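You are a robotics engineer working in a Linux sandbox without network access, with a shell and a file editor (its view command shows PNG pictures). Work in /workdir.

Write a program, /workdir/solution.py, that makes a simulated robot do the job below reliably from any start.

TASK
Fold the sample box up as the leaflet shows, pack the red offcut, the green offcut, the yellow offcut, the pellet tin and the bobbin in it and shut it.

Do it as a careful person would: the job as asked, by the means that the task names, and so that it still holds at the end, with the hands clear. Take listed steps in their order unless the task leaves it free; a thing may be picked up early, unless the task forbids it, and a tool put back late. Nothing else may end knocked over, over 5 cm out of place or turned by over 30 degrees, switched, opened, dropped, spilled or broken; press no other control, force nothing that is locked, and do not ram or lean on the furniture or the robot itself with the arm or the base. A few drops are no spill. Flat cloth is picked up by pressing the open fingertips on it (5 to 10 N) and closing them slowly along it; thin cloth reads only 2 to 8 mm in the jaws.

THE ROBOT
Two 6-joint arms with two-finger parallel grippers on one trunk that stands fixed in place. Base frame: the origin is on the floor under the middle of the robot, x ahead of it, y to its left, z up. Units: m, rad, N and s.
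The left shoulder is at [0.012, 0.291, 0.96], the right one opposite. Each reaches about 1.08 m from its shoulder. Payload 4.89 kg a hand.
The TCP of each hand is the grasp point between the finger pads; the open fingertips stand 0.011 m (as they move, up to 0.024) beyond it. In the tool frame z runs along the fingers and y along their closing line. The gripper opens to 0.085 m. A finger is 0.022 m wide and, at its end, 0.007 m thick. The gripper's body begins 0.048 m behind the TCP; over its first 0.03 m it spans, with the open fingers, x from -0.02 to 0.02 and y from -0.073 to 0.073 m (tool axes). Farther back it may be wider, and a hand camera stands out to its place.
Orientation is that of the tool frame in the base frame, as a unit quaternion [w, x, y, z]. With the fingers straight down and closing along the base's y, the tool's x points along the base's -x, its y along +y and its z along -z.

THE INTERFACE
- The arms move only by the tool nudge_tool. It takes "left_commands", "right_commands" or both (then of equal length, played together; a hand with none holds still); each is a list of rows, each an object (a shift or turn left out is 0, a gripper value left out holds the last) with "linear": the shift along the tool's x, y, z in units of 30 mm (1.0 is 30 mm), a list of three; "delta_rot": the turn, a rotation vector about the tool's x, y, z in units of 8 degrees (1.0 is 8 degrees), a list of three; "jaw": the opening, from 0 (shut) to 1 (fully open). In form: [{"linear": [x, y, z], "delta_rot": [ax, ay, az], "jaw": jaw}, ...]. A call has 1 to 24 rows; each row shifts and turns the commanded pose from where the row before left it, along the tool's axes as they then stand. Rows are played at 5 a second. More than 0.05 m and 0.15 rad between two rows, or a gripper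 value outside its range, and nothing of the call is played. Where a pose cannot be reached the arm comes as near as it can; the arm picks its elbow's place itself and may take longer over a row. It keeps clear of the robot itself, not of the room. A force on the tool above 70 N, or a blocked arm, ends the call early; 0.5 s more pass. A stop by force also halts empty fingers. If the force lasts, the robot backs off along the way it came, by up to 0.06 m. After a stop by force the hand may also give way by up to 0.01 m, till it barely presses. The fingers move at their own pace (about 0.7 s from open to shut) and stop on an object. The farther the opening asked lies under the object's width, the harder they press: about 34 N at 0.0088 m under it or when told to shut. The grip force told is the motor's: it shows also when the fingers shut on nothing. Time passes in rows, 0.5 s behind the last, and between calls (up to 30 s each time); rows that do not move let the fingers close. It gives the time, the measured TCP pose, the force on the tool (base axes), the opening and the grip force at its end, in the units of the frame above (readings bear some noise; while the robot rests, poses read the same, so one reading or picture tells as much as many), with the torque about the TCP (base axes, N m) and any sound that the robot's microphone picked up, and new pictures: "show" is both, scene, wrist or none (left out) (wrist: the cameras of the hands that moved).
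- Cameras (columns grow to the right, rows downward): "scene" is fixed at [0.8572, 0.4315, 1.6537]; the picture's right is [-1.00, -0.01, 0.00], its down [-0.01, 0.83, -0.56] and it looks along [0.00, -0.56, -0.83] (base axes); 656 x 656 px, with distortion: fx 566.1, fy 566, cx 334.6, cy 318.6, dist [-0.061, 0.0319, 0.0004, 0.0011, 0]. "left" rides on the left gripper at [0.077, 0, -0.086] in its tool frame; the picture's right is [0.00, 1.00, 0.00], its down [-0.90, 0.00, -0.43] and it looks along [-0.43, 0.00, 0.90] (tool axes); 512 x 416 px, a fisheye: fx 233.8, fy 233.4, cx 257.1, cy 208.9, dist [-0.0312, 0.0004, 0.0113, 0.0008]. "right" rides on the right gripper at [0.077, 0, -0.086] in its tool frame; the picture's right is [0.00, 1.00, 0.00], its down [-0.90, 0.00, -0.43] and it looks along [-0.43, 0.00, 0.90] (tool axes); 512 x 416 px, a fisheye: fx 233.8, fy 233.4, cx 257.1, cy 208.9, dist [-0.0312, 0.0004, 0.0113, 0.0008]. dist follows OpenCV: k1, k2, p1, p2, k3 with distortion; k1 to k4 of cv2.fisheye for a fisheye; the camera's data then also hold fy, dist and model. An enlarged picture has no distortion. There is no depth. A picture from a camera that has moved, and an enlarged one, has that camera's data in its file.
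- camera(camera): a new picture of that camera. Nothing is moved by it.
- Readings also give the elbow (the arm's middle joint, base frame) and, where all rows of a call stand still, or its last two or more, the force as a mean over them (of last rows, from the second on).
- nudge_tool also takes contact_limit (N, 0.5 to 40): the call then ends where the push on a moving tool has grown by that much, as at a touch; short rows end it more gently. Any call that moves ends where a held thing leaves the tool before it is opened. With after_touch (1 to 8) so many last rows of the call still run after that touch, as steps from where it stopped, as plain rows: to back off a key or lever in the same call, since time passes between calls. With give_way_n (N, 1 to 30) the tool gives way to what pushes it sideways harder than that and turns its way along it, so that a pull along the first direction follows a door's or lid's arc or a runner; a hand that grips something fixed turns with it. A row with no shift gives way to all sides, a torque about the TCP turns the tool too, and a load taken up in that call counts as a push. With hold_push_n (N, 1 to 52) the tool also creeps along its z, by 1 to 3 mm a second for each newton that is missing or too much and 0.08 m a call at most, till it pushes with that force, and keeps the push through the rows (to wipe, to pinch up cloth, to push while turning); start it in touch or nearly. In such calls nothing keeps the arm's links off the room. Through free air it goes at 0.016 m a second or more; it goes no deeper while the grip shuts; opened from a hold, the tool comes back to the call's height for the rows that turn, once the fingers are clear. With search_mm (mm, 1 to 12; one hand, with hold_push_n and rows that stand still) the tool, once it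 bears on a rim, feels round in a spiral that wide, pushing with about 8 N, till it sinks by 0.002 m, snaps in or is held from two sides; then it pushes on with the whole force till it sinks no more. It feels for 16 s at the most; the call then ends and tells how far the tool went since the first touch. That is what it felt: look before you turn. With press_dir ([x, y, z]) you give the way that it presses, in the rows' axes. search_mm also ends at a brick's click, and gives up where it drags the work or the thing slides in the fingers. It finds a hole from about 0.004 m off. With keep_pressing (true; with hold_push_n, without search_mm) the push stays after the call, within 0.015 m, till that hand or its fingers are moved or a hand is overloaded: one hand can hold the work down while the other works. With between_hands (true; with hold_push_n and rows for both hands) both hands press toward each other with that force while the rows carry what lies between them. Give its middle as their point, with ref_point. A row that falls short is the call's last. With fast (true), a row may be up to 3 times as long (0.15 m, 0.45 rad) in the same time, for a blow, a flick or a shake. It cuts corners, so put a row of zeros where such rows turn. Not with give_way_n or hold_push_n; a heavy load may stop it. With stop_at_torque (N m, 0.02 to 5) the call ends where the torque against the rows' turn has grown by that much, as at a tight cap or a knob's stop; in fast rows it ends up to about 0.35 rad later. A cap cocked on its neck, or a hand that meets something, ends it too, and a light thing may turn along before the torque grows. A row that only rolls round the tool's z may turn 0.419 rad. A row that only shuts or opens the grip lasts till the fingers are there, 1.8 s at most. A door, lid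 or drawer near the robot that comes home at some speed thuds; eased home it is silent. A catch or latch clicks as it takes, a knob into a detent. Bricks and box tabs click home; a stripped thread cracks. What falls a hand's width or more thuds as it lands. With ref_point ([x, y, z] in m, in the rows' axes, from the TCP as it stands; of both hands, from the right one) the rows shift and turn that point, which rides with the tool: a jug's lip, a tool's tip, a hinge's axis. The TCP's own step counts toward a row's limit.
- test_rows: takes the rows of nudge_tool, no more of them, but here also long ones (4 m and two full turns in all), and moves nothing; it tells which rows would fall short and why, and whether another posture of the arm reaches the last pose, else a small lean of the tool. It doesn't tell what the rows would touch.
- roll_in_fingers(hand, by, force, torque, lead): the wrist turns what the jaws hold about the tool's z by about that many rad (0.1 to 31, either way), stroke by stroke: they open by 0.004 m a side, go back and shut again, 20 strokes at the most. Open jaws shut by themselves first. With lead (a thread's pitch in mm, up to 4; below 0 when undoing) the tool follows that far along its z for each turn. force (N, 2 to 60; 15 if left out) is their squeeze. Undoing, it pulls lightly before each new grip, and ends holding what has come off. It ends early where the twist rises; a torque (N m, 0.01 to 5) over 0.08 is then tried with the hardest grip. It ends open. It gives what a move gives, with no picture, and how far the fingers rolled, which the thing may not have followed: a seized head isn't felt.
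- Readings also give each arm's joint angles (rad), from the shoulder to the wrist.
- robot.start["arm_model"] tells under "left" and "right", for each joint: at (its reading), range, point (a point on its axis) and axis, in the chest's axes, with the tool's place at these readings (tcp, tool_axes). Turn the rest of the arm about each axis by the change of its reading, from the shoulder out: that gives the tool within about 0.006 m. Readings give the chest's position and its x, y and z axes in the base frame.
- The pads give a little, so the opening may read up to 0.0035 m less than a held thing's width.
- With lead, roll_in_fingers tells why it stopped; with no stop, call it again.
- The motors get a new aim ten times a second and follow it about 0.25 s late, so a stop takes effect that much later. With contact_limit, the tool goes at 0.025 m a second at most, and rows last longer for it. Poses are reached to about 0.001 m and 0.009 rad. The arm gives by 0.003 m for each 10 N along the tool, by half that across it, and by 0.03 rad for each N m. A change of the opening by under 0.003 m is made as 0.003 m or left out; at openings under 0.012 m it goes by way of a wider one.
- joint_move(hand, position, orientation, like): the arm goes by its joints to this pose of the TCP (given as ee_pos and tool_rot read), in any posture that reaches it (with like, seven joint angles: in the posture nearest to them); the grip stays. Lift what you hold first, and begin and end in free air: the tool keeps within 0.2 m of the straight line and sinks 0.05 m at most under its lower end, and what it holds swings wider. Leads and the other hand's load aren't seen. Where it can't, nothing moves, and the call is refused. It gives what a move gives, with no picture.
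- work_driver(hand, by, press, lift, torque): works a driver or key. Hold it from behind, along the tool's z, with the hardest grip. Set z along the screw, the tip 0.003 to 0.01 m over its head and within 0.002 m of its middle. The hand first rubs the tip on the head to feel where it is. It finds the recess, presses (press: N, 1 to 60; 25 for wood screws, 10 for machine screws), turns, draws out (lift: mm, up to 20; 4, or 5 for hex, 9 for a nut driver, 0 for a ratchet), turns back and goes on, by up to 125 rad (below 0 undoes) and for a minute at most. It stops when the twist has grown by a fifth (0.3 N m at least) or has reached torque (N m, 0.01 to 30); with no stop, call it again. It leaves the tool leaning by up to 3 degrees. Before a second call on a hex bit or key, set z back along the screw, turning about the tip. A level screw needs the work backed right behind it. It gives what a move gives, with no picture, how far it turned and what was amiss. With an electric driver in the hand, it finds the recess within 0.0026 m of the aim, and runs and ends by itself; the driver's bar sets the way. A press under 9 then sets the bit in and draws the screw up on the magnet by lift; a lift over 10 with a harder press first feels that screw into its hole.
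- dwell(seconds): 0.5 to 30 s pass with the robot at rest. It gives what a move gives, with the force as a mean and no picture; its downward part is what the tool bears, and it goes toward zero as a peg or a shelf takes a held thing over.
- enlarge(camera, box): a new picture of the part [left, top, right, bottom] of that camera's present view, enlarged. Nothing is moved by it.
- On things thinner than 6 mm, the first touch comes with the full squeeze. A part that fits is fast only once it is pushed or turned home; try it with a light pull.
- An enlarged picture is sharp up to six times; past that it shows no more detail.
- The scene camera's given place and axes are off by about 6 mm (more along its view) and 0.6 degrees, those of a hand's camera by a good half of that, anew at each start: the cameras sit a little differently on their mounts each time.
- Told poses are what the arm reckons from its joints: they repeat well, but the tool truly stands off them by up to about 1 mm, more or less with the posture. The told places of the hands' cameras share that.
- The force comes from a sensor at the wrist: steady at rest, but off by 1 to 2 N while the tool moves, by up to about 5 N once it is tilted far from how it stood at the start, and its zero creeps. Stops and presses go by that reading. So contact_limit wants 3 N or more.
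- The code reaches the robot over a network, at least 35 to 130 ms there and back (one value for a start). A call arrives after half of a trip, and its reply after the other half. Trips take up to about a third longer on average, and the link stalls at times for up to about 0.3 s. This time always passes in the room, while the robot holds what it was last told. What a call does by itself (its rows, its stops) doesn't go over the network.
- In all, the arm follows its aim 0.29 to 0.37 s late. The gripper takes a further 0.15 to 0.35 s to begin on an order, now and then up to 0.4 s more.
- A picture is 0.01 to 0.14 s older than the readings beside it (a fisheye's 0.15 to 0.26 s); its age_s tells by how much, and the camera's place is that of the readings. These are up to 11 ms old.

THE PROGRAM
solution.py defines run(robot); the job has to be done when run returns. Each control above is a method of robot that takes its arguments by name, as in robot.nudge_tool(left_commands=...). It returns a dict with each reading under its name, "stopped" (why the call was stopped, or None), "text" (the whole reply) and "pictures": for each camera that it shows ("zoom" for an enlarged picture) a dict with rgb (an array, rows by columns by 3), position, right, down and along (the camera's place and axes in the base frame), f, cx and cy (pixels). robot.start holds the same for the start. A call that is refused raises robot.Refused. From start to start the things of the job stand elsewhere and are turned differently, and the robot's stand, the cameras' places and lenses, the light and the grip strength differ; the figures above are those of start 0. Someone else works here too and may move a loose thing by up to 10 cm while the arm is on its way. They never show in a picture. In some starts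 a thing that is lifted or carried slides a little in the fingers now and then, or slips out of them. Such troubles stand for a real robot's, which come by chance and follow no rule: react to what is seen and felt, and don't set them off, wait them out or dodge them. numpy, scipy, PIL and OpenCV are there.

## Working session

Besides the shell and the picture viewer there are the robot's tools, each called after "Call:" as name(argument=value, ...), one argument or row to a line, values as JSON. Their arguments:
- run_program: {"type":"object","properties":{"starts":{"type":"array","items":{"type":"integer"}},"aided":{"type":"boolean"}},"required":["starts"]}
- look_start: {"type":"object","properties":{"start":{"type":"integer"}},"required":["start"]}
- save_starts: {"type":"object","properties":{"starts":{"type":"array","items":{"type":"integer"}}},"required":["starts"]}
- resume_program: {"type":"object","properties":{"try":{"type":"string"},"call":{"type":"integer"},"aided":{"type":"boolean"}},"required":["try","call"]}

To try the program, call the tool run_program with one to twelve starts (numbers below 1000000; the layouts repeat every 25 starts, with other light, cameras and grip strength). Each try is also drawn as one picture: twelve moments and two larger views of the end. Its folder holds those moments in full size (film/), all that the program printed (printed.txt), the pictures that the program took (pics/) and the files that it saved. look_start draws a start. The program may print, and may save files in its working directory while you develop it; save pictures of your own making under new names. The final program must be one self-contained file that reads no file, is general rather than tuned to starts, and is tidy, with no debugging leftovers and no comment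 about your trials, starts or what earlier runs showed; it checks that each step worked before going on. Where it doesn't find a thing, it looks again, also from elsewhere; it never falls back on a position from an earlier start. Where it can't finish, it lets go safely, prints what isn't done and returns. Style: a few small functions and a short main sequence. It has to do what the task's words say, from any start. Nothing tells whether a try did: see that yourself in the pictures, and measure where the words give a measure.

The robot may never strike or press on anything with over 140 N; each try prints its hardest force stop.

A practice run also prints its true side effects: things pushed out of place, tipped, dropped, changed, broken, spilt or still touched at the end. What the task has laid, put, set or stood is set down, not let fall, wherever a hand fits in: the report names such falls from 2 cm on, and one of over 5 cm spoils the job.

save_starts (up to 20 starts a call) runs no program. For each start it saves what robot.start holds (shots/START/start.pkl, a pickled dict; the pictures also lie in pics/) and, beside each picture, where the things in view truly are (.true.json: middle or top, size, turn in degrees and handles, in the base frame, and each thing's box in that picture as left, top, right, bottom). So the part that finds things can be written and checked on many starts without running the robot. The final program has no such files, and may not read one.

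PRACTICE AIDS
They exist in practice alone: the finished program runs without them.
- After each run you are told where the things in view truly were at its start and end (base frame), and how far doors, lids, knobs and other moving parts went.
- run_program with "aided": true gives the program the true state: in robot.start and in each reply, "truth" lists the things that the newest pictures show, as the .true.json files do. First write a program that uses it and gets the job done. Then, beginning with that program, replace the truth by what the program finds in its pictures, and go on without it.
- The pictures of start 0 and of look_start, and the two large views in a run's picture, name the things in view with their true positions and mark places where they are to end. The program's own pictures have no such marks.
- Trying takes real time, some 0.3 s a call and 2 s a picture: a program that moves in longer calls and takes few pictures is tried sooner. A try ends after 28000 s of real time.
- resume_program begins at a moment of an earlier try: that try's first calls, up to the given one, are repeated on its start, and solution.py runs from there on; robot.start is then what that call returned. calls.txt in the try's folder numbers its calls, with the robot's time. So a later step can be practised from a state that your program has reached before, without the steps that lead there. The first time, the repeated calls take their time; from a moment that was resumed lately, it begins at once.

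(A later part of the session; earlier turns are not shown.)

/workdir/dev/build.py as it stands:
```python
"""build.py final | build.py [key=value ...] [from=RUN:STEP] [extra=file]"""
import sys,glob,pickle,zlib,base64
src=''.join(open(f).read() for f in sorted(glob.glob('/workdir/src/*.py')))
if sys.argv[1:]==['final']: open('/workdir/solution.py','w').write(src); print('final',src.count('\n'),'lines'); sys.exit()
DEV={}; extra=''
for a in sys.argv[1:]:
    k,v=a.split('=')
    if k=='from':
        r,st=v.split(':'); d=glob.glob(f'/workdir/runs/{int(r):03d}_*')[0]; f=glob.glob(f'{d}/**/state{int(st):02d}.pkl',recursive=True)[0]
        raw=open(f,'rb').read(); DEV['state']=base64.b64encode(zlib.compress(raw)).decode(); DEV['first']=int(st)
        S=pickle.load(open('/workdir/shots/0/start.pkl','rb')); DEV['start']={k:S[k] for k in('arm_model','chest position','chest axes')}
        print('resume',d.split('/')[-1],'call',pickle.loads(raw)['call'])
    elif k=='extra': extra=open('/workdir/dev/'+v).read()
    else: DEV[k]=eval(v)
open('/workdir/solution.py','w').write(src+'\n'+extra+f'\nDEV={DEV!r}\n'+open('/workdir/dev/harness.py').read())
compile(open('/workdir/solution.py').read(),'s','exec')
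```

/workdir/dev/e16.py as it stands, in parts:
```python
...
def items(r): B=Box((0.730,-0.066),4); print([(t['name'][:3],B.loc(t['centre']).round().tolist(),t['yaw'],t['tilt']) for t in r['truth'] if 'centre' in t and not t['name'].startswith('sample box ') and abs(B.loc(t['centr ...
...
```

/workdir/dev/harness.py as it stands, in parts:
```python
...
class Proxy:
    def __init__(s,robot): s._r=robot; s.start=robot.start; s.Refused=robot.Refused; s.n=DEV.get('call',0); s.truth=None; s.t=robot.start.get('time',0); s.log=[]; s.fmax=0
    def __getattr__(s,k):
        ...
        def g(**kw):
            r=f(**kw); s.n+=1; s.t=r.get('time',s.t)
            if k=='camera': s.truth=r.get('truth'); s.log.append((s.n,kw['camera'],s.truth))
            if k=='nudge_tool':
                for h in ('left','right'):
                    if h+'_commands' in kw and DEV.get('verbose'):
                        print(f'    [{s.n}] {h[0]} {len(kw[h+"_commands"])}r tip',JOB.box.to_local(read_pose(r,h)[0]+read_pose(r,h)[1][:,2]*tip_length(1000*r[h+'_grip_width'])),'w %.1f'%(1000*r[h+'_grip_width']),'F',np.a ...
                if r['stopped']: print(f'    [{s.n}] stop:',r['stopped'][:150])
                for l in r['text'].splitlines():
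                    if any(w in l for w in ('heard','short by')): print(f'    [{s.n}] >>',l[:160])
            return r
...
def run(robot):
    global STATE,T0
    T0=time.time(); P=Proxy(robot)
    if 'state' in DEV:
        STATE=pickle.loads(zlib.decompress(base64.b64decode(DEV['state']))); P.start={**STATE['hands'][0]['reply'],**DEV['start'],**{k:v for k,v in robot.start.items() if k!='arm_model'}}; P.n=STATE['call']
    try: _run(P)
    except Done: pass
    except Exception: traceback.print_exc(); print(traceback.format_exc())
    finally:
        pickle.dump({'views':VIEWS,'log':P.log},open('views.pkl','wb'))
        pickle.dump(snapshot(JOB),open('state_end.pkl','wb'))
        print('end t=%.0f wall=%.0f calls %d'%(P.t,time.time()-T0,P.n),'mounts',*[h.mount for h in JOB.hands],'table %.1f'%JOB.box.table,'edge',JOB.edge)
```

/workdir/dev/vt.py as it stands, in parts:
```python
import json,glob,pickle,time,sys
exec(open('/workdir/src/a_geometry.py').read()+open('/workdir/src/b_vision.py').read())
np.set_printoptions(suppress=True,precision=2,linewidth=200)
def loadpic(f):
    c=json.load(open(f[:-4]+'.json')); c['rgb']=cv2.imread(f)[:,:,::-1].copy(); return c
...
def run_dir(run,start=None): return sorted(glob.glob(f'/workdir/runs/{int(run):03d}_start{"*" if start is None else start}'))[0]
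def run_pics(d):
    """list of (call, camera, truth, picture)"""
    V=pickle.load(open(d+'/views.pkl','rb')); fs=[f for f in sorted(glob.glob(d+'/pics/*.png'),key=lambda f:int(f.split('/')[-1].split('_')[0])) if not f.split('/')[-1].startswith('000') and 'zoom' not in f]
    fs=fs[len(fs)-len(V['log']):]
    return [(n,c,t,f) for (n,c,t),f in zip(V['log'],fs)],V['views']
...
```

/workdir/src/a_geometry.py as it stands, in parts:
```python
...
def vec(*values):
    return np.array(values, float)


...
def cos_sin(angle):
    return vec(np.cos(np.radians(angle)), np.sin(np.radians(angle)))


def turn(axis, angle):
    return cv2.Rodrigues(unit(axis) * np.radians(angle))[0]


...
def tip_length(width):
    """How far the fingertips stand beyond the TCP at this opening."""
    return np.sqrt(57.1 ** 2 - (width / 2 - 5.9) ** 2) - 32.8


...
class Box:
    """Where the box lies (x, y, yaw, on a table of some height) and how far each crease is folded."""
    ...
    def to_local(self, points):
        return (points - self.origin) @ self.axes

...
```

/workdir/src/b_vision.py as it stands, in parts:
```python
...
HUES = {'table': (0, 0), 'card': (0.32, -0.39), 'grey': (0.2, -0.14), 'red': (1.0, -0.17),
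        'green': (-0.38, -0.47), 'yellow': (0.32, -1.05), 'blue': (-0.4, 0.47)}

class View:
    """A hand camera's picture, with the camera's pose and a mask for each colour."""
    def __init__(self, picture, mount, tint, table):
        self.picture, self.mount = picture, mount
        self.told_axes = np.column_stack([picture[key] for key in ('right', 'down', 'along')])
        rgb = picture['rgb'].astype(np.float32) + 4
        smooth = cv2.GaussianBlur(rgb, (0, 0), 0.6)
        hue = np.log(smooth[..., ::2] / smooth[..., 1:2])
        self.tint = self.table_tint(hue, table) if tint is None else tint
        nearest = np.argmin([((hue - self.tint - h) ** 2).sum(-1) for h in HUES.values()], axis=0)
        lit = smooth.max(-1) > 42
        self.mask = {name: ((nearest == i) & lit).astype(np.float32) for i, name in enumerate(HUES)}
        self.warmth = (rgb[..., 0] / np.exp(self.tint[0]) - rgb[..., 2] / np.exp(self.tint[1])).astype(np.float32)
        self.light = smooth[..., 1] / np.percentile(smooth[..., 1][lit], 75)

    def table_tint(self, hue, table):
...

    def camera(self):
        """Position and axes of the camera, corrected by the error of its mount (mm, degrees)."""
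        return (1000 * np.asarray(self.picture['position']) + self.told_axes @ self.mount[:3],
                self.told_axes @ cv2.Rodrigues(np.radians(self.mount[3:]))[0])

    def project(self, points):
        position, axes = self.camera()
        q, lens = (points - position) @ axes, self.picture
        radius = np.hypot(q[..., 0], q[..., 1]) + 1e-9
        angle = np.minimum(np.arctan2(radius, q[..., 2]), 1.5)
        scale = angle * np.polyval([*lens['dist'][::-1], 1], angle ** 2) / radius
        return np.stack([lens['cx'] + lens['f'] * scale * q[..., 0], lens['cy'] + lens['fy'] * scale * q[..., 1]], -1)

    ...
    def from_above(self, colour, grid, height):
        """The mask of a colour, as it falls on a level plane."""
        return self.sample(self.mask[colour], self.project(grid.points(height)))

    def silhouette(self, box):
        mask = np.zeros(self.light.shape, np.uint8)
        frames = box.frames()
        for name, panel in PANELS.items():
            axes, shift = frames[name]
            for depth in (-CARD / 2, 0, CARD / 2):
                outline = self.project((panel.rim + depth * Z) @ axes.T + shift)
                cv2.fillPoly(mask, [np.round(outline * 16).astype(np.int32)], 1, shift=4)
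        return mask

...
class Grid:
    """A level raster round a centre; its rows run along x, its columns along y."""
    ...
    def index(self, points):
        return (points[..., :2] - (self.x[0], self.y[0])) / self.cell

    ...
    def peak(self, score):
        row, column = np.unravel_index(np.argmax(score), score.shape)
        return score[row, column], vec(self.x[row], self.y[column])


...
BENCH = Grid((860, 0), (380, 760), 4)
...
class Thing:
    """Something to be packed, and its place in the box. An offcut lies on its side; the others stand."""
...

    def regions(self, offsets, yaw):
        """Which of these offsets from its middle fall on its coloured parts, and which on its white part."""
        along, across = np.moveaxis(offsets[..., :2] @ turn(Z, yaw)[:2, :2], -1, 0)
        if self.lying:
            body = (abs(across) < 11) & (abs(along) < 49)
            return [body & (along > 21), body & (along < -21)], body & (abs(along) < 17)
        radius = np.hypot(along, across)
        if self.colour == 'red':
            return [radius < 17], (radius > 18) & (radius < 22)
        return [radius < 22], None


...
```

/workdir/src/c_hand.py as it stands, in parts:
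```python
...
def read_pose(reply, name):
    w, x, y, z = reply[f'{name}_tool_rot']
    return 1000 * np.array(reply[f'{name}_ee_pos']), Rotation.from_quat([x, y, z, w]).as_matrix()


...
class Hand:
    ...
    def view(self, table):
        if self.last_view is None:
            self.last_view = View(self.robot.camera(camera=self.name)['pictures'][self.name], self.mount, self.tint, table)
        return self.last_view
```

```bash
cd /workdir; python3 - <<'E'
p='/workdir/src/b_vision.py'; s=open(p).read()
a=s.index("    def regions(self"); 
s=s[:a]+'''    def looks(self, offsets, yaw):
        """Its marks as seen from above: lists of (colour, region, weight), each of which sums to about 1 on it."""
        along, across = np.moveaxis(offsets[..., :2] @ turn(Z, yaw)[:2, :2], -1, 0)
        if self.lying:
            body = (abs(across) < 11) & (abs(along) < 49)
            label = body & (abs(along) < 17)
            return [[(self.colour, body & (along > 21), 1)], [(self.colour, body & (along < -21), 1)],
                    [('white', label, 1), (self.colour, label, -1)]]
        radius = np.hypot(along, across)
        ring = abs(radius - self.width / 2 - 6) < 4
        if self.colour == 'pink':
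            return [[('pink', radius < 15, 1.5), ('red', radius < 5, -1.5), ('pink', ring, -4), ('blue', ring, -3)]]
        return [[(self.colour, radius < 22, 1), (self.colour, ring, -1)]]


def things_to_pack():
    return [Thing('red offcut', 'red', 24, 24, (-25, 42)), Thing('green offcut', 'green', 24, 24, (-25, 3)),
            Thing('yellow offcut', 'yellow', 24, 24, (-25, -36)), Thing('pellet tin', 'pink', 44, 30, (52, -31)),
            Thing('bobbin', 'blue', 46, 30, (52, 32))]


def find_thing(view, thing, grid, ground):
    """How well the thing shows in the picture (about 0.5 to 1 if it does), its foot and its yaw."""
    level = ground + (thing.height / 2 if thing.lying else thing.height)
    maps = {colour: view.from_above(colour, grid, level) for colour in {thing.colour, 'white', 'red', 'blue'}}
    window, best = Grid((0, 0), (60, 60), grid.cell).points(0), (0, None, 0)

    def share(colour, region):
        return cv2.filter2D(maps[colour], -1, region / region.sum(dtype=np.float32), borderType=cv2.BORDER_CONSTANT)

    for yaw in range(-90, 90, 6) if thing.lying else (0,):
        marks = [sum(weight * share(colour, region) for colour, region, weight in mark) for mark in thing.looks(window, yaw)]
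        score, place = grid.peak(0.7 * np.min(marks, axis=0) + 0.3 * np.mean(marks, axis=0))
        best = max(best, (score, place, yaw), key=lambda b: b[0])
    score, place, yaw = best
    if score < 0.1:
        return 0, None, 0
    fine = Grid(place, (66, 66), 1)
    colour, points = view.from_above(thing.colour, fine, level), fine.points(level)
    for _ in range(2):
        spots = [colour * cv2.dilate(mark[0][1].astype(np.uint8), np.ones((11, 11))) + 1e-9
                 for mark in thing.looks(points[..., :2] - place, yaw)[:2]]
        middles = [np.average(points, axis=(0, 1), weights=np.dstack([spot] * 3))[:2] for spot in spots]
        place = np.mean(middles, axis=0)
        yaw = np.degrees(np.arctan2(*(middles[0] - middles[-1])[::-1]))
    if thing.lying:
        # The upper side of a cylinder, which is the one seen, seems shifted along it away from the camera.
        axis, sight = cos_sin(yaw), vec(*place, level) - view.camera()[0]
        place = place - axis * 9.4 * (sight[:2] @ axis) / np.hypot(sight[2], sight[:2] @ cos_sin(yaw + 90))
    return score, vec(*place, ground), yaw


'''
s=s.replace('''        self.warmth = (rgb[..., 0] / np.exp(self.tint[0]) - rgb[..., 2] / np.exp(self.tint[1])).astype(np.float32)
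        self.light = smooth[..., 1] / np.percentile(smooth[..., 1][lit], 75)
''','''        self.mask['white'] = self.mask['grey'] * (smooth[..., 1] > 0.75 * np.percentile(smooth[..., 1][lit], 75))
        self.mask['pink'] = (((hue - self.tint) @ (1, 0.8) > 0.23) & (hue[..., 0] - self.tint[0] > 0.3) & lit).astype(np.float32)
        self.warmth = (rgb[..., 0] / np.exp(self.tint[0]) - rgb[..., 2] / np.exp(self.tint[1])).astype(np.float32)
''').replace("np.zeros(self.light.shape, np.uint8)","np.zeros(self.warmth.shape, np.uint8)")
open(p,'w').write(s)
E
cat > /tmp/c.py <<'E'
exec(open('/workdir/dev/vt.py').read())
def test(v,T,tag):
    o=[]
    for th in things_to_pack()[3:]:
        sc,ft,yw=find_thing(v,th,BENCH,740); tr=1000*np.array(T[th.name]['centre'][:2])
        e=None if ft is None else np.linalg.norm(ft[:2]-tr)
        px=v.project(vec(*tr,755)).astype(int); keep={k:m.copy() for k,m in v.mask.items()}
        pp=v.project(np.array([vec(*(tr+24*cos_sin(a)),770) for a in range(0,360,20)]))
        for k in ('pink','blue'): cv2.fillPoly(v.mask[k],[pp.round().astype(np.int32)],0)
        s2=find_thing(v,th,BENCH,740)[0]; v.mask=keep
        o.append(f"{th.name[:3]} {sc:.2f} e={e if e is None else round(e)} 2nd {s2:.2f}")
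    print(tag,*o)
for s in (0,1,7,11):
    d=run_dir(55,s); P,_=run_pics(d); T={x['name']:x for p in P for x in p[2]}
    for n,c,t,f in P[:2]: test(View(loadpic(f),np.zeros(6),None,740),T,f'{s}{c[0]}')
for s in range(12):
    T={t['name']:t for f in glob.glob(f'/workdir/shots/{s}/pics/*.true.json') for t in json.load(open(f))['things']}
    for c in ('left','right'): test(View(loadpic(f'/workdir/shots/{s}/pics/000_{c}.png'),np.zeros(6),None,740),T,f'shot{s}{c[0]}')
E
python3 /tmp/c.py
```

```text
0l pel 0.53 e=8 2nd 0.00 bob 0.95 e=3 2nd 0.00
0r pel 0.95 e=12 2nd 0.74 bob 0.88 e=9 2nd 0.12
1l pel 1.03 e=8 2nd 0.22 bob 0.48 e=2 2nd 0.00
1r pel 1.21 e=653 2nd 1.21 bob 0.70 e=1 2nd 0.00
7l pel 1.12 e=7 2nd 0.11 bob 0.94 e=7 2nd 0.10
7r pel 1.04 e=572 2nd 1.04 bob 0.75 e=20 2nd 0.28
11l pel 0.79 e=4 2nd 0.00 bob 0.88 e=4 2nd 0.00
11r pel 1.00 e=580 2nd 1.00 bob 0.79 e=7 2nd 0.00
shot0l pel 0.19 e=626 2nd 0.19 bob 0.92 e=3 2nd 0.00
shot0r pel 1.36 e=13 2nd 0.62 bob 0.68 e=6 2nd 0.00
shot1l pel 0.56 e=675 2nd 0.56 bob 0.00 e=None 2nd 0.00
shot1r pel 0.94 e=6 2nd 0.59 bob 0.71 e=2 2nd 0.00
shot2l pel 0.44 e=205 2nd 0.44 bob 0.88 e=4 2nd 0.00
shot2r pel 0.96 e=7 2nd 0.40 bob 0.63 e=7 2nd 0.00
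shot3l pel 0.59 e=769 2nd 0.59 bob 0.93 e=9 2nd 0.16
shot3r pel 1.17 e=13 2nd 0.59 bob 0.71 e=18 2nd 0.30
shot4l pel 0.50 e=12 2nd 0.40 bob 0.88 e=6 2nd 0.00
shot4r pel 0.55 e=12 2nd 0.00 bob 0.00 e=None 2nd 0.00
shot5l pel 0.24 e=770 2nd 0.24 bob 0.81 e=10 2nd 0.13
shot5r pel 1.05 e=753 2nd 1.05 bob 0.64 e=5 2nd 0.00
shot6l pel 0.40 e=822 2nd 0.40 bob 0.44 e=12 2nd 0.00
shot6r pel 1.02 e=12 2nd 0.84 bob 0.70 e=18 2nd 0.17
shot7l pel 0.77 e=600 2nd 0.77 bob 0.77 e=11 2nd 0.13
shot7r pel 0.68 e=556 2nd 0.68 bob 0.63 e=31 2nd 0.40
shot8l pel 0.10 e=758 2nd 0.10 bob 0.93 e=6 2nd 0.11
shot8r pel 1.04 e=6 2nd 0.00 bob 0.00 e=None 2nd 0.00
shot9l pel 0.48 e=13 2nd 0.00 bob 0.95 e=3 2nd 0.00
shot9r pel 1.04 e=11 2nd 0.79 bob 0.70 e=16 2nd 0.15
shot10l pel 0.91 e=17 2nd 0.32 bob 0.93 e=11 2nd 0.23
shot10r pel 0.98 e=9 2nd 0.72 bob 0.68 e=15 2nd 0.13
shot11l pel 0.81 e=3 2nd 0.00 bob 0.88 e=7 2nd 0.00
shot11r pel 0.89 e=2 2nd 0.51 bob 0.28 e=19 2nd 0.00
```

```bash
cd /workdir; python3 - <<'E'
p='/workdir/src/b_vision.py'; s=open(p).read()
s=s.replace('''        self.mask['pink'] = (((hue - self.tint) @ (1, 0.8) > 0.23) & (hue[..., 0] - self.tint[0] > 0.3) & lit).astype(np.float32)
''','''        self.mask['pink'] = self.pink(hue - self.tint, lit)
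''')
s=s.replace('''    def camera(self):''','''    def pink(self, hue, lit):
        """Whatever is reddish, except the copper wire next to the bobbin's blue."""
        reddish = (hue @ (1, 0.8) > 0.23) & (hue[..., 0] > 0.3) & lit
        bobbin = cv2.dilate(cv2.erode(self.mask['blue'], np.ones((2, 2))), np.ones((10, 10))) > 0
        patches = cv2.connectedComponents((reddish | bobbin).astype(np.uint8))[1]
        return (reddish & ~np.isin(patches, patches[bobbin])).astype(np.float32)

    def camera(self):''')
s=s.replace(", ('pink', ring, -4), ('blue', ring, -3)]]",", ('pink', ring, -4)]]").replace("{thing.colour, 'white', 'red', 'blue'}","{thing.colour, 'white', 'red'}")
open(p,'w').write(s)
E
python3 /tmp/c.py | cut -c1-40
```

```text
0l pel 0.53 e=8 2nd 0.00 bob 0.95 e=3 2n
0r pel 0.95 e=12 2nd 0.23 bob 0.88 e=9 2
1l pel 1.03 e=8 2nd 0.22 bob 0.48 e=2 2n
1r pel 0.88 e=5 2nd 0.00 bob 0.70 e=1 2n
7l pel 1.12 e=7 2nd 0.11 bob 0.94 e=7 2n
7r pel 0.95 e=10 2nd 0.00 bob 0.75 e=20 
11l pel 0.79 e=4 2nd 0.00 bob 0.88 e=4 2
11r pel 0.82 e=0 2nd 0.00 bob 0.79 e=7 2
shot0l pel 0.00 e=None 2nd 0.00 bob 0.92
shot0r pel 1.36 e=13 2nd 0.27 bob 0.68 e
shot1l pel 0.57 e=675 2nd 0.57 bob 0.00 
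shot1r pel 0.94 e=6 2nd 0.00 bob 0.71 e=
shot2l pel 0.44 e=205 2nd 0.44 bob 0.88 
shot2r pel 0.96 e=7 2nd 0.00 bob 0.63 e=
shot3l pel 0.00 e=None 2nd 0.00 bob 0.93
shot3r pel 1.17 e=13 2nd 0.31 bob 0.71 e
shot4l pel 0.50 e=12 2nd 0.40 bob 0.88 e
shot4r pel 0.55 e=12 2nd 0.00 bob 0.00 e
shot5l pel 0.21 e=362 2nd 0.21 bob 0.81 
shot5r pel 0.97 e=7 2nd 0.00 bob 0.64 e=
shot6l pel 0.00 e=None 2nd 0.00 bob 0.44
shot6r pel 1.02 e=12 2nd 0.27 bob 0.70 e
shot7l pel 0.10 e=292 2nd 0.10 bob 0.77 
shot7r pel 0.00 e=None 2nd 0.00 bob 0.63
shot8l pel 0.00 e=None 2nd 0.00 bob 0.93
shot8r pel 1.04 e=6 2nd 0.00 bob 0.00 e=
shot9l pel 0.48 e=13 2nd 0.00 bob 0.95 e
shot9r pel 1.04 e=11 2nd 0.10 bob 0.70 e
shot10l pel 0.91 e=17 2nd 0.32 bob 0.93 
shot10r pel 0.98 e=9 2nd 0.00 bob 0.68 e
shot11l pel 0.81 e=3 2nd 0.00 bob 0.88 e
shot11r pel 0.89 e=2 2nd 0.00 bob 0.28 e
```

```bash
cd /workdir; sed -i "s/'blue': (-0.4, 0.47)/'blue': (-0.2, 0.45)/" src/b_vision.py; python3 /tmp/c.py | cut -c1-8,26-60 | head -8; python3 - <<'E'
p='/workdir/dev/harness.py'; s=open(p).read()
s=s.replace("np.set_printoptions(","""import builtins,io
LOG=[]
def print(*a):
    f=io.StringIO(); builtins.print(*a,file=f); t=f.getvalue(); LOG.append(t); open('log.txt','w').write(''.join(LOG))
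    if not t.startswith((' ','==')): builtins.print(t[:600],end='')
np.set_printoptions(""",1)
s=s.replace("traceback.print_exc(); print(traceback.format_exc())","print(traceback.format_exc()[-600:])")
s=s.replace("r['stopped'][:150])","r['stopped'][:90].replace('the force on the tool changed by as much as was asked','touch'))")
s=s.replace("print('end t=%.0f wall=%.0f calls %d'%(P.t,time.time()-T0,P.n),'mounts',*[h.mount for h in JOB.hands],'table %.1f'%JOB.box.table,'edge',JOB.edge)","print('end step %d t=%.0f wall=%.0f'%(STEP,P.t,time.time()-T0)); print(' mounts',*[h.mount for h in JOB.hands],'table %.1f'%JOB.box.table,'edge',JOB.edge)")
s=s.replace("""            if k=='nudge_tool':
""","""            if k=='nudge_tool':
                s.trace.append((s.n,{a:v for a,v in kw.items() if not a.endswith('commands')},[(a[0],len(v)) for a,v in kw.items() if a.endswith('commands')],{a:v for a,v in r.items() if a not in('pictures','text','truth')},JOB.box.pose,JOB.box.table,[h.aim for h in JOB.hands]))
""").replace("s.log=[]; s.fmax=0","s.log=[]; s.trace=[]").replace("{'views':VIEWS,'log':P.log}","{'views':VIEWS,'log':P.log,'trace':P.trace}")
open(p,'w').write(s)
E
cat > dev/trace.py <<'E'
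"""trace.py RUN START from to: tip (box frame), opening and force after each call"""
exec(open('/workdir/dev/vt.py').read()+open('/workdir/src/c_hand.py').read())
np.set_printoptions(precision=1)
for n,kw,hs,r,pose,table,aims in pickle.load(open(run_dir(sys.argv[1],sys.argv[2])+'/views.pkl','rb'))['trace']:
    if int(sys.argv[3])<=n<=int(sys.argv[4]):
        B=Box(pose,table)
        for h,k in hs:
            h={'l':'left','r':'right'}[h]; p,R=read_pose(r,h); w=1000*r[h+'_grip_width']; o='left' if h=='right' else 'right'
            print(n,'t%.0f'%r['time'],h[0],k,'tip',B.to_local(p+R[:,2]*tip_length(w)),'w%.1f'%w,'F',np.array(r[h+'_ft_force'])@B.axes,'oF',(np.array(r[o+'_ft_force'])@B.axes).round(),*kw.keys()-{'press_dir','keep_pressing'},'STOP'*bool(r['stopped']))
E
python3 dev/build.py tries=1
```

```text
0l pel 0bob 0.96 e=4 2nd 0.00
0r pel 0 bob 0.90 e=9 2nd 0.16
1l pel 1bob 0.89 e=4 2nd 0.00
1r pel 0bob 0.84 e=2 2nd 0.00
7l pel 1bob 0.94 e=7 2nd 0.15
7r pel 0 bob 0.86 e=20 2nd 0.39
11l pel  bob 0.94 e=5 2nd 0.00
11r pel  bob 0.85 e=6 2nd 0.00
```

Call:
run_program(
  starts=[0,1,6,11],
  aided=true,
)

```text
start 0: the program ran to its end; ended at 161 s after 74 calls; force stops 0; side effects: none; picture: runs/056_start0/film.png
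truly, at the start (base frame, m): sample box middle [0.822, -0.17, 0.741], turned 11.0 degrees; red offcut middle [0.888, -0.499, 0.752], turned -105.0 degrees; sample box inside top [0.822, -0.168, 0.743], turned 11.0 degrees; green offcut middle [0.738, -0.536, 0.752], turned 127.0 degrees; yellow offcut middle [0.955, -0.389, 0.752], turned -10.0 degrees; pellet tin middle [1.047, -0.397, 0.755], turned 80.0 degrees; bobbin middle [0.948, 0.23, 0.755], turned 84.0 degrees; sample box left lid wing middle [0.677, 0.015, 0.741], turned to 0.0 degrees (shut 90.0, open 0.0); sample box lid flap middle [0.762, 0.128, 0.741], turned to 0.0 degrees (shut 90.0, open 0.0); sample box left back ear middle [0.688, -0.089, 0.741], turned to 0.0 degrees (shut 90.0, open 0.0); sample box lid middle [0.781, 0.033, 0.741], turned to -0.0 degrees (shut 90.0, open 0.0); sample box left front ear middle [0.73, -0.298, 0.741], turned to -0.0 degrees (shut 90.0, open 0.0); sample box back wall middle [0.801, -0.066, 0.741], turned to -0.0 degrees (shut 90.0, open 0.0); sample box left side middle [0.708, -0.193, 0.741], turned to 0.0 degrees (shut 90.0, open 0.0); sample box right lid wing middle [0.884, 0.057, 0.741], turned to 0.0 degrees (shut 90.0, open 0.0)
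truly, at the end (base frame, m): sample box middle [0.764, -0.048, 0.741], turned 1.0 degrees; red offcut middle [0.888, -0.499, 0.752], turned -105.0 degrees; sample box inside top [0.764, -0.046, 0.743], turned 1.0 degrees; green offcut middle [0.738, -0.536, 0.752], turned 127.0 degrees; yellow offcut middle [0.955, -0.389, 0.752], turned -10.0 degrees; pellet tin middle [1.047, -0.397, 0.755], turned 80.0 degrees; bobbin middle [0.948, 0.23, 0.755], turned 84.0 degrees; sample box back wall middle [0.762, 0.058, 0.742], turned to 0.1 degrees (shut 90.0, open 0.0); sample box left side middle [0.668, -0.049, 0.766], turned to 79.5 degrees (shut 90.0, open 0.0); sample box left back ear middle [0.666, 0.057, 0.765], turned to -0.9 degrees (shut 90.0, open 0.0); sample box front wall middle [0.765, -0.154, 0.742], turned to 0.0 degrees (shut 90.0, open 0.0); sample box left front ear middle [0.669, -0.157, 0.766], turned to -0.9 degrees (shut 90.0, open 0.0); sample box right side middle [0.88, -0.047, 0.744], turned to 6.3 degrees (shut 90.0, open 0.0); sample box right back ear middle [0.878, 0.059, 0.744], turned to 0.2 degrees (shut 90.0, open 0.0); sample box wall top middle [0.765, -0.182, 0.742], turned to -0.0 degrees (shut 90.0, open 0.0); sample box inner wall middle [0.766, -0.21, 0.742], turned to -0.0 degrees (shut 90.0, open 0.0)
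truly, parts that move: sample box left lid wing turns from 90 (shut) to 0 (open) degrees: 0 at the start, 0 to 0 on the way, -0 at the end; sample box lid flap turns from 90 (shut) to 0 (open) degrees: 0 at the start, 0 to 0 on the way, 0 at the end; sample box left back ear turns from 90 (shut) to 0 (open) degrees: 0 at the start, -7.4 to 0.1 on the way, -0.9 at the end; sample box lid turns from 90 (shut) to 0 (open) degrees: -0 at the start, -0.3 to -0 on the way, -0.3 at the end; sample box left front ear turns from 90 (shut) to 0 (open) degrees: -0 at the start, -7.4 to -0 on the way, -0.9 at the end; sample box back wall turns from 90 (shut) to 0 (open) degrees: -0 at the start, -0 to 0.3 on the way, 0.1 at the end; sample box left side turns from 90 (shut) to 0 (open) degrees: 0 at the start, 0 to 138.1 on the way, 79.5 at the end; sample box right lid wing turns from 90 (shut) to 0 (open) degrees: 0 at the start, 0 to 0.2 on the way, 0.2 at the end
raising the far side: the far side stands at only 6 degrees
Not done: raising the far side did not succeed.
end step 4 t=161 wall=273

start 1: the program ran to its end; ended at 199 s after 94 calls; force stops 0; side effects: none; picture: runs/056_start1/film.png
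truly, at the start (base frame, m): sample box middle [0.829, -0.008, 0.741], turned -3.0 degrees; red offcut middle [0.706, -0.338, 0.752], turned -75.0 degrees; sample box inside top [0.829, -0.006, 0.743], turned -3.0 degrees; green offcut middle [0.985, -0.192, 0.752], turned -164.0 degrees; yellow offcut middle [1.027, -0.373, 0.752], turned 110.0 degrees; pellet tin middle [0.928, -0.323, 0.755], turned 16.0 degrees; bobbin middle [0.738, 0.343, 0.755], turned 169.0 degrees; sample box left front ear middle [0.707, -0.108, 0.741], turned to -0.0 degrees (shut 90.0, open 0.0); sample box left back ear middle [0.72, 0.104, 0.741], turned to 0.0 degrees (shut 90.0, open 0.0); sample box left lid wing middle [0.736, 0.208, 0.741], turned to 0.0 degrees (shut 90.0, open 0.0); sample box inner wall middle [0.82, -0.169, 0.741], turned to 0.0 degrees (shut 90.0, open 0.0); sample box wall top middle [0.821, -0.142, 0.741], turned to -0.0 degrees (shut 90.0, open 0.0); sample box front wall middle [0.823, -0.114, 0.741], turned to -0.0 degrees (shut 90.0, open 0.0); sample box left side middle [0.713, -0.001, 0.741], turned to 0.0 degrees (shut 90.0, open 0.0); sample box lid middle [0.841, 0.199, 0.741], turned to 0.0 degrees (shut 90.0, open 0.0); sample box back wall middle [0.835, 0.098, 0.741], turned to -0.0 degrees (shut 90.0, open 0.0)
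truly, at the end (base frame, m): sample box middle [0.743, -0.038, 0.741], turned -3.0 degrees; red offcut middle [0.706, -0.338, 0.752], turned -75.0 degrees; sample box inside top [0.743, -0.037, 0.743], turned -3.0 degrees; green offcut middle [0.985, -0.192, 0.752], turned -164.0 degrees; yellow offcut middle [1.027, -0.373, 0.752], turned 110.0 degrees; pellet tin middle [0.928, -0.323, 0.755], turned 16.0 degrees; sample box back wall middle [0.749, 0.068, 0.742], turned to 0.3 degrees (shut 90.0, open 0.0); sample box right side middle [0.839, -0.044, 0.766], turned to 78.4 degrees (shut 90.0, open 0.0); sample box left side middle [0.647, -0.033, 0.766], turned to 78.9 degrees (shut 90.0, open 0.0); sample box right back ear middle [0.846, 0.062, 0.765], turned to -1.3 degrees (shut 90.0, open 0.0); sample box left back ear middle [0.652, 0.072, 0.765], turned to -0.9 degrees (shut 90.0, open 0.0); sample box front wall middle [0.737, -0.145, 0.742], turned to 0.9 degrees (shut 90.0, open 0.0); sample box left front ear middle [0.64, -0.14, 0.765], turned to -0.9 degrees (shut 90.0, open 0.0); sample box right front ear middle [0.83, -0.151, 0.766], turned to 5.8 degrees (shut 90.0, open 0.0); sample box wall top middle [0.735, -0.172, 0.742], turned to 0.3 degrees (shut 90.0, open 0.0); sample box inner wall middle [0.734, -0.2, 0.744], turned to 1.3 degrees (shut 90.0, open 0.0)
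truly, parts that move: sample box left front ear turns from 90 (shut) to 0 (open) degrees: -0 at the start, -5.2 to -0 on the way, -0.9 at the end; sample box left back ear turns from 90 (shut) to 0 (open) degrees: 0 at the start, -5.2 to 0.3 on the way, -0.9 at the end; sample box left lid wing turns from 90 (shut) to 0 (open) degrees: 0 at the start, 0 to 0 on the way, 0 at the end; sample box inner wall turns from 90 (shut) to 0 (open) degrees: 0 at the start, 0 to 1.3 on the way, 1.3 at the end; sample box wall top turns from 90 (shut) to 0 (open) degrees: -0 at the start, -0 to 0.3 on the way, 0.3 at the end; sample box front wall turns from 90 (shut) to 0 (open) degrees: -0 at the start, -0 to 1 on the way, 0.9 at the end; sample box left side turns from 90 (shut) to 0 (open) degrees: 0 at the start, 0 to 137 on the way, 78.9 at the end; sample box lid turns from 90 (shut) to 0 (open) degrees: 0 at the start, -0.4 to 0 on the way, -0.4 at the end
turning in the far front ear: the far front ear stands at only 6 degrees
Not done: turning in the far front ear did not succeed.
end step 5 t=199 wall=358

start 6: the program ran to its end; ended at 110 s after 54 calls; force stops 0; side effects: none; picture: runs/056_start6/film.png
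truly, at the start (base frame, m): sample box middle [0.72, -0.067, 0.741], turned 6.0 degrees; red offcut middle [0.86, -0.315, 0.752], turned 91.0 degrees; sample box inside top [0.72, -0.065, 0.743], turned 6.0 degrees; green offcut middle [0.988, -0.199, 0.752], turned -66.0 degrees; yellow offcut middle [0.872, -0.437, 0.752], turned -87.0 degrees; pellet tin middle [1.072, -0.335, 0.755], turned 130.0 degrees; bobbin middle [0.903, 0.484, 0.755], turned 98.0 degrees; sample box left lid wing middle [0.591, 0.13, 0.741], turned to 0.0 degrees (shut 90.0, open 0.0); sample box left back ear middle [0.593, 0.025, 0.741], turned to 0.0 degrees (shut 90.0, open 0.0); sample box lid middle [0.697, 0.139, 0.741], turned to 0.0 degrees (shut 90.0, open 0.0); sample box back wall middle [0.708, 0.039, 0.741], turned to -0.0 degrees (shut 90.0, open 0.0); sample box inner wall middle [0.738, -0.227, 0.741], turned to -0.0 degrees (shut 90.0, open 0.0); sample box left side middle [0.605, -0.08, 0.741], turned to 0.0 degrees (shut 90.0, open 0.0); sample box lid flap middle [0.686, 0.235, 0.741], turned to 0.0 degrees (shut 90.0, open 0.0); sample box left front ear middle [0.617, -0.187, 0.741], turned to -0.0 degrees (shut 90.0, open 0.0); sample box wall top middle [0.735, -0.2, 0.741], turned to -0.0 degrees (shut 90.0, open 0.0)
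truly, at the end (base frame, m): sample box middle [0.694, -0.046, 0.741], turned 2.0 degrees; red offcut middle [0.86, -0.315, 0.752], turned 91.0 degrees; sample box inside top [0.694, -0.045, 0.743], turned 2.0 degrees; green offcut middle [0.988, -0.199, 0.752], turned -66.0 degrees; yellow offcut middle [0.872, -0.437, 0.752], turned -87.0 degrees; pellet tin middle [1.072, -0.335, 0.755], turned 130.0 degrees; bobbin middle [0.903, 0.484, 0.755], turned 98.0 degrees; sample box back wall middle [0.69, 0.06, 0.742], turned to 0.0 degrees (shut 90.0, open 0.0); sample box front wall middle [0.697, -0.152, 0.742], turned to 0.0 degrees (shut 90.0, open 0.0); sample box wall top middle [0.698, -0.18, 0.742], turned to -0.0 degrees (shut 90.0, open 0.0); sample box right side middle [0.81, -0.042, 0.742], turned to 0.1 degrees (shut 90.0, open 0.0); sample box left side middle [0.577, -0.05, 0.742], turned to 0.4 degrees (shut 90.0, open 0.0); sample box right back ear middle [0.806, 0.063, 0.742], turned to 0.1 degrees (shut 90.0, open 0.0); sample box left back ear middle [0.574, 0.056, 0.742], turned to 0.1 degrees (shut 90.0, open 0.0); sample box inner wall middle [0.699, -0.208, 0.742], turned to -0.0 degrees (shut 90.0, open 0.0); sample box left front ear middle [0.581, -0.158, 0.742], turned to -0.0 degrees (shut 90.0, open 0.0)
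truly, parts that move: sample box left lid wing turns from 90 (shut) to 0 (open) degrees: 0 at the start, 0 to 0 on the way, 0 at the end; sample box left back ear turns from 90 (shut) to 0 (open) degrees: 0 at the start, 0 to 0.1 on the way, 0.1 at the end; sample box lid turns from 90 (shut) to 0 (open) degrees: 0 at the start, -0.1 to 0 on the way, -0.1 at the end; sample box back wall turns from 90 (shut) to 0 (open) degrees: -0 at the start, -0 to 0.2 on the way, 0 at the end; sample box inner wall turns from 90 (shut) to 0 (open) degrees: -0 at the start, -0 to -0 on the way, -0 at the end; sample box left side turns from 90 (shut) to 0 (open) degrees: 0 at the start, 0 to 0.4 on the way, 0.4 at the end; sample box lid flap turns from 90 (shut) to 0 (open) degrees: 0 at the start, 0 to 0 on the way, 0 at the end; sample box left front ear turns from 90 (shut) to 0 (open) degrees: -0 at the start, -0 to -0 on the way, -0 at the end
raising the near side: the near side stands at only 18 degrees
Not done: raising the near side did not succeed.
end step 3 t=110 wall=185

start 11: the program ran to its end; ended at 109 s after 58 calls; force stops 0; side effects: none; picture: runs/056_start11/film.png
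truly, at the start (base frame, m): sample box middle [0.766, -0.072, 0.741], turned -10.0 degrees; red offcut middle [0.895, -0.326, 0.752], turned 33.0 degrees; sample box inside top [0.766, -0.07, 0.743], turned -10.0 degrees; green offcut middle [0.727, -0.332, 0.752], turned 91.0 degrees; yellow offcut middle [1.073, -0.359, 0.752], turned 34.0 degrees; pellet tin middle [0.669, -0.271, 0.755], turned -109.0 degrees; bobbin middle [0.763, 0.338, 0.755], turned -58.0 degrees; sample box inner wall middle [0.738, -0.231, 0.741], turned to 0.0 degrees (shut 90.0, open 0.0); sample box wall top middle [0.743, -0.204, 0.741], turned to -0.0 degrees (shut 90.0, open 0.0); sample box left front ear middle [0.633, -0.157, 0.741], turned to -0.0 degrees (shut 90.0, open 0.0); sample box left back ear middle [0.671, 0.053, 0.741], turned to 0.0 degrees (shut 90.0, open 0.0); sample box front wall middle [0.747, -0.177, 0.741], turned to -0.0 degrees (shut 90.0, open 0.0); sample box left lid wing middle [0.699, 0.154, 0.741], turned to 0.0 degrees (shut 90.0, open 0.0); sample box left side middle [0.652, -0.051, 0.741], turned to -0.0 degrees (shut 90.0, open 0.0); sample box right front ear middle [0.861, -0.198, 0.741], turned to -0.0 degrees (shut 90.0, open 0.0); sample box back wall middle [0.785, 0.033, 0.741], turned to -0.0 degrees (shut 90.0, open 0.0)
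truly, at the end (base frame, m): sample box middle [0.742, -0.044, 0.741], turned -5.0 degrees; red offcut middle [0.895, -0.326, 0.752], turned 33.0 degrees; sample box inside top [0.742, -0.042, 0.743], turned -5.0 degrees; green offcut middle [0.727, -0.332, 0.752], turned 91.0 degrees; yellow offcut middle [1.073, -0.359, 0.752], turned 34.0 degrees; pellet tin middle [0.669, -0.271, 0.755], turned -109.0 degrees; bobbin middle [0.726, 0.384, 0.755], turned -58.0 degrees; sample box back wall middle [0.751, 0.062, 0.741], turned to 0.0 degrees (shut 90.0, open 0.0); sample box left side middle [0.626, -0.034, 0.742], turned to 0.1 degrees (shut 90.0, open 0.0); sample box front wall middle [0.733, -0.15, 0.742], turned to 0.0 degrees (shut 90.0, open 0.0); sample box left back ear middle [0.635, 0.071, 0.742], turned to 0.1 degrees (shut 90.0, open 0.0); sample box right side middle [0.858, -0.053, 0.742], turned to 0.1 degrees (shut 90.0, open 0.0); sample box lid flap middle [0.767, 0.259, 0.741], turned to 0.0 degrees (shut 90.0, open 0.0); sample box wall top middle [0.731, -0.178, 0.742], turned to -0.0 degrees (shut 90.0, open 0.0); sample box left front ear middle [0.618, -0.141, 0.742], turned to 0.0 degrees (shut 90.0, open 0.0); sample box right back ear middle [0.866, 0.052, 0.742], turned to 0.2 degrees (shut 90.0, open 0.0)
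truly, parts that move: sample box inner wall turns from 90 (shut) to 0 (open) degrees: 0 at the start, 0 to 0 on the way, -0 at the end; sample box wall top turns from 90 (shut) to 0 (open) degrees: -0 at the start, -0 to -0 on the way, -0 at the end; sample box left front ear turns from 90 (shut) to 0 (open) degrees: -0 at the start, -0 to -0 on the way, 0 at the end; sample box left back ear turns from 90 (shut) to 0 (open) degrees: 0 at the start, 0 to 0.1 on the way, 0.1 at the end; sample box front wall turns from 90 (shut) to 0 (open) degrees: -0 at the start, -0 to -0 on the way, 0 at the end; sample box left lid wing turns from 90 (shut) to 0 (open) degrees: 0 at the start, 0 to 0 on the way, 0 at the end; sample box left side turns from 90 (shut) to 0 (open) degrees: -0 at the start, -0 to 0.1 on the way, 0.1 at the end; sample box right front ear turns from 90 (shut) to 0 (open) degrees: -0 at the start, -0 to -0 on the way, -0 at the end
making room: the box does not slide
Not done: making room did not succeed.
end step 2 t=109 wall=173
```

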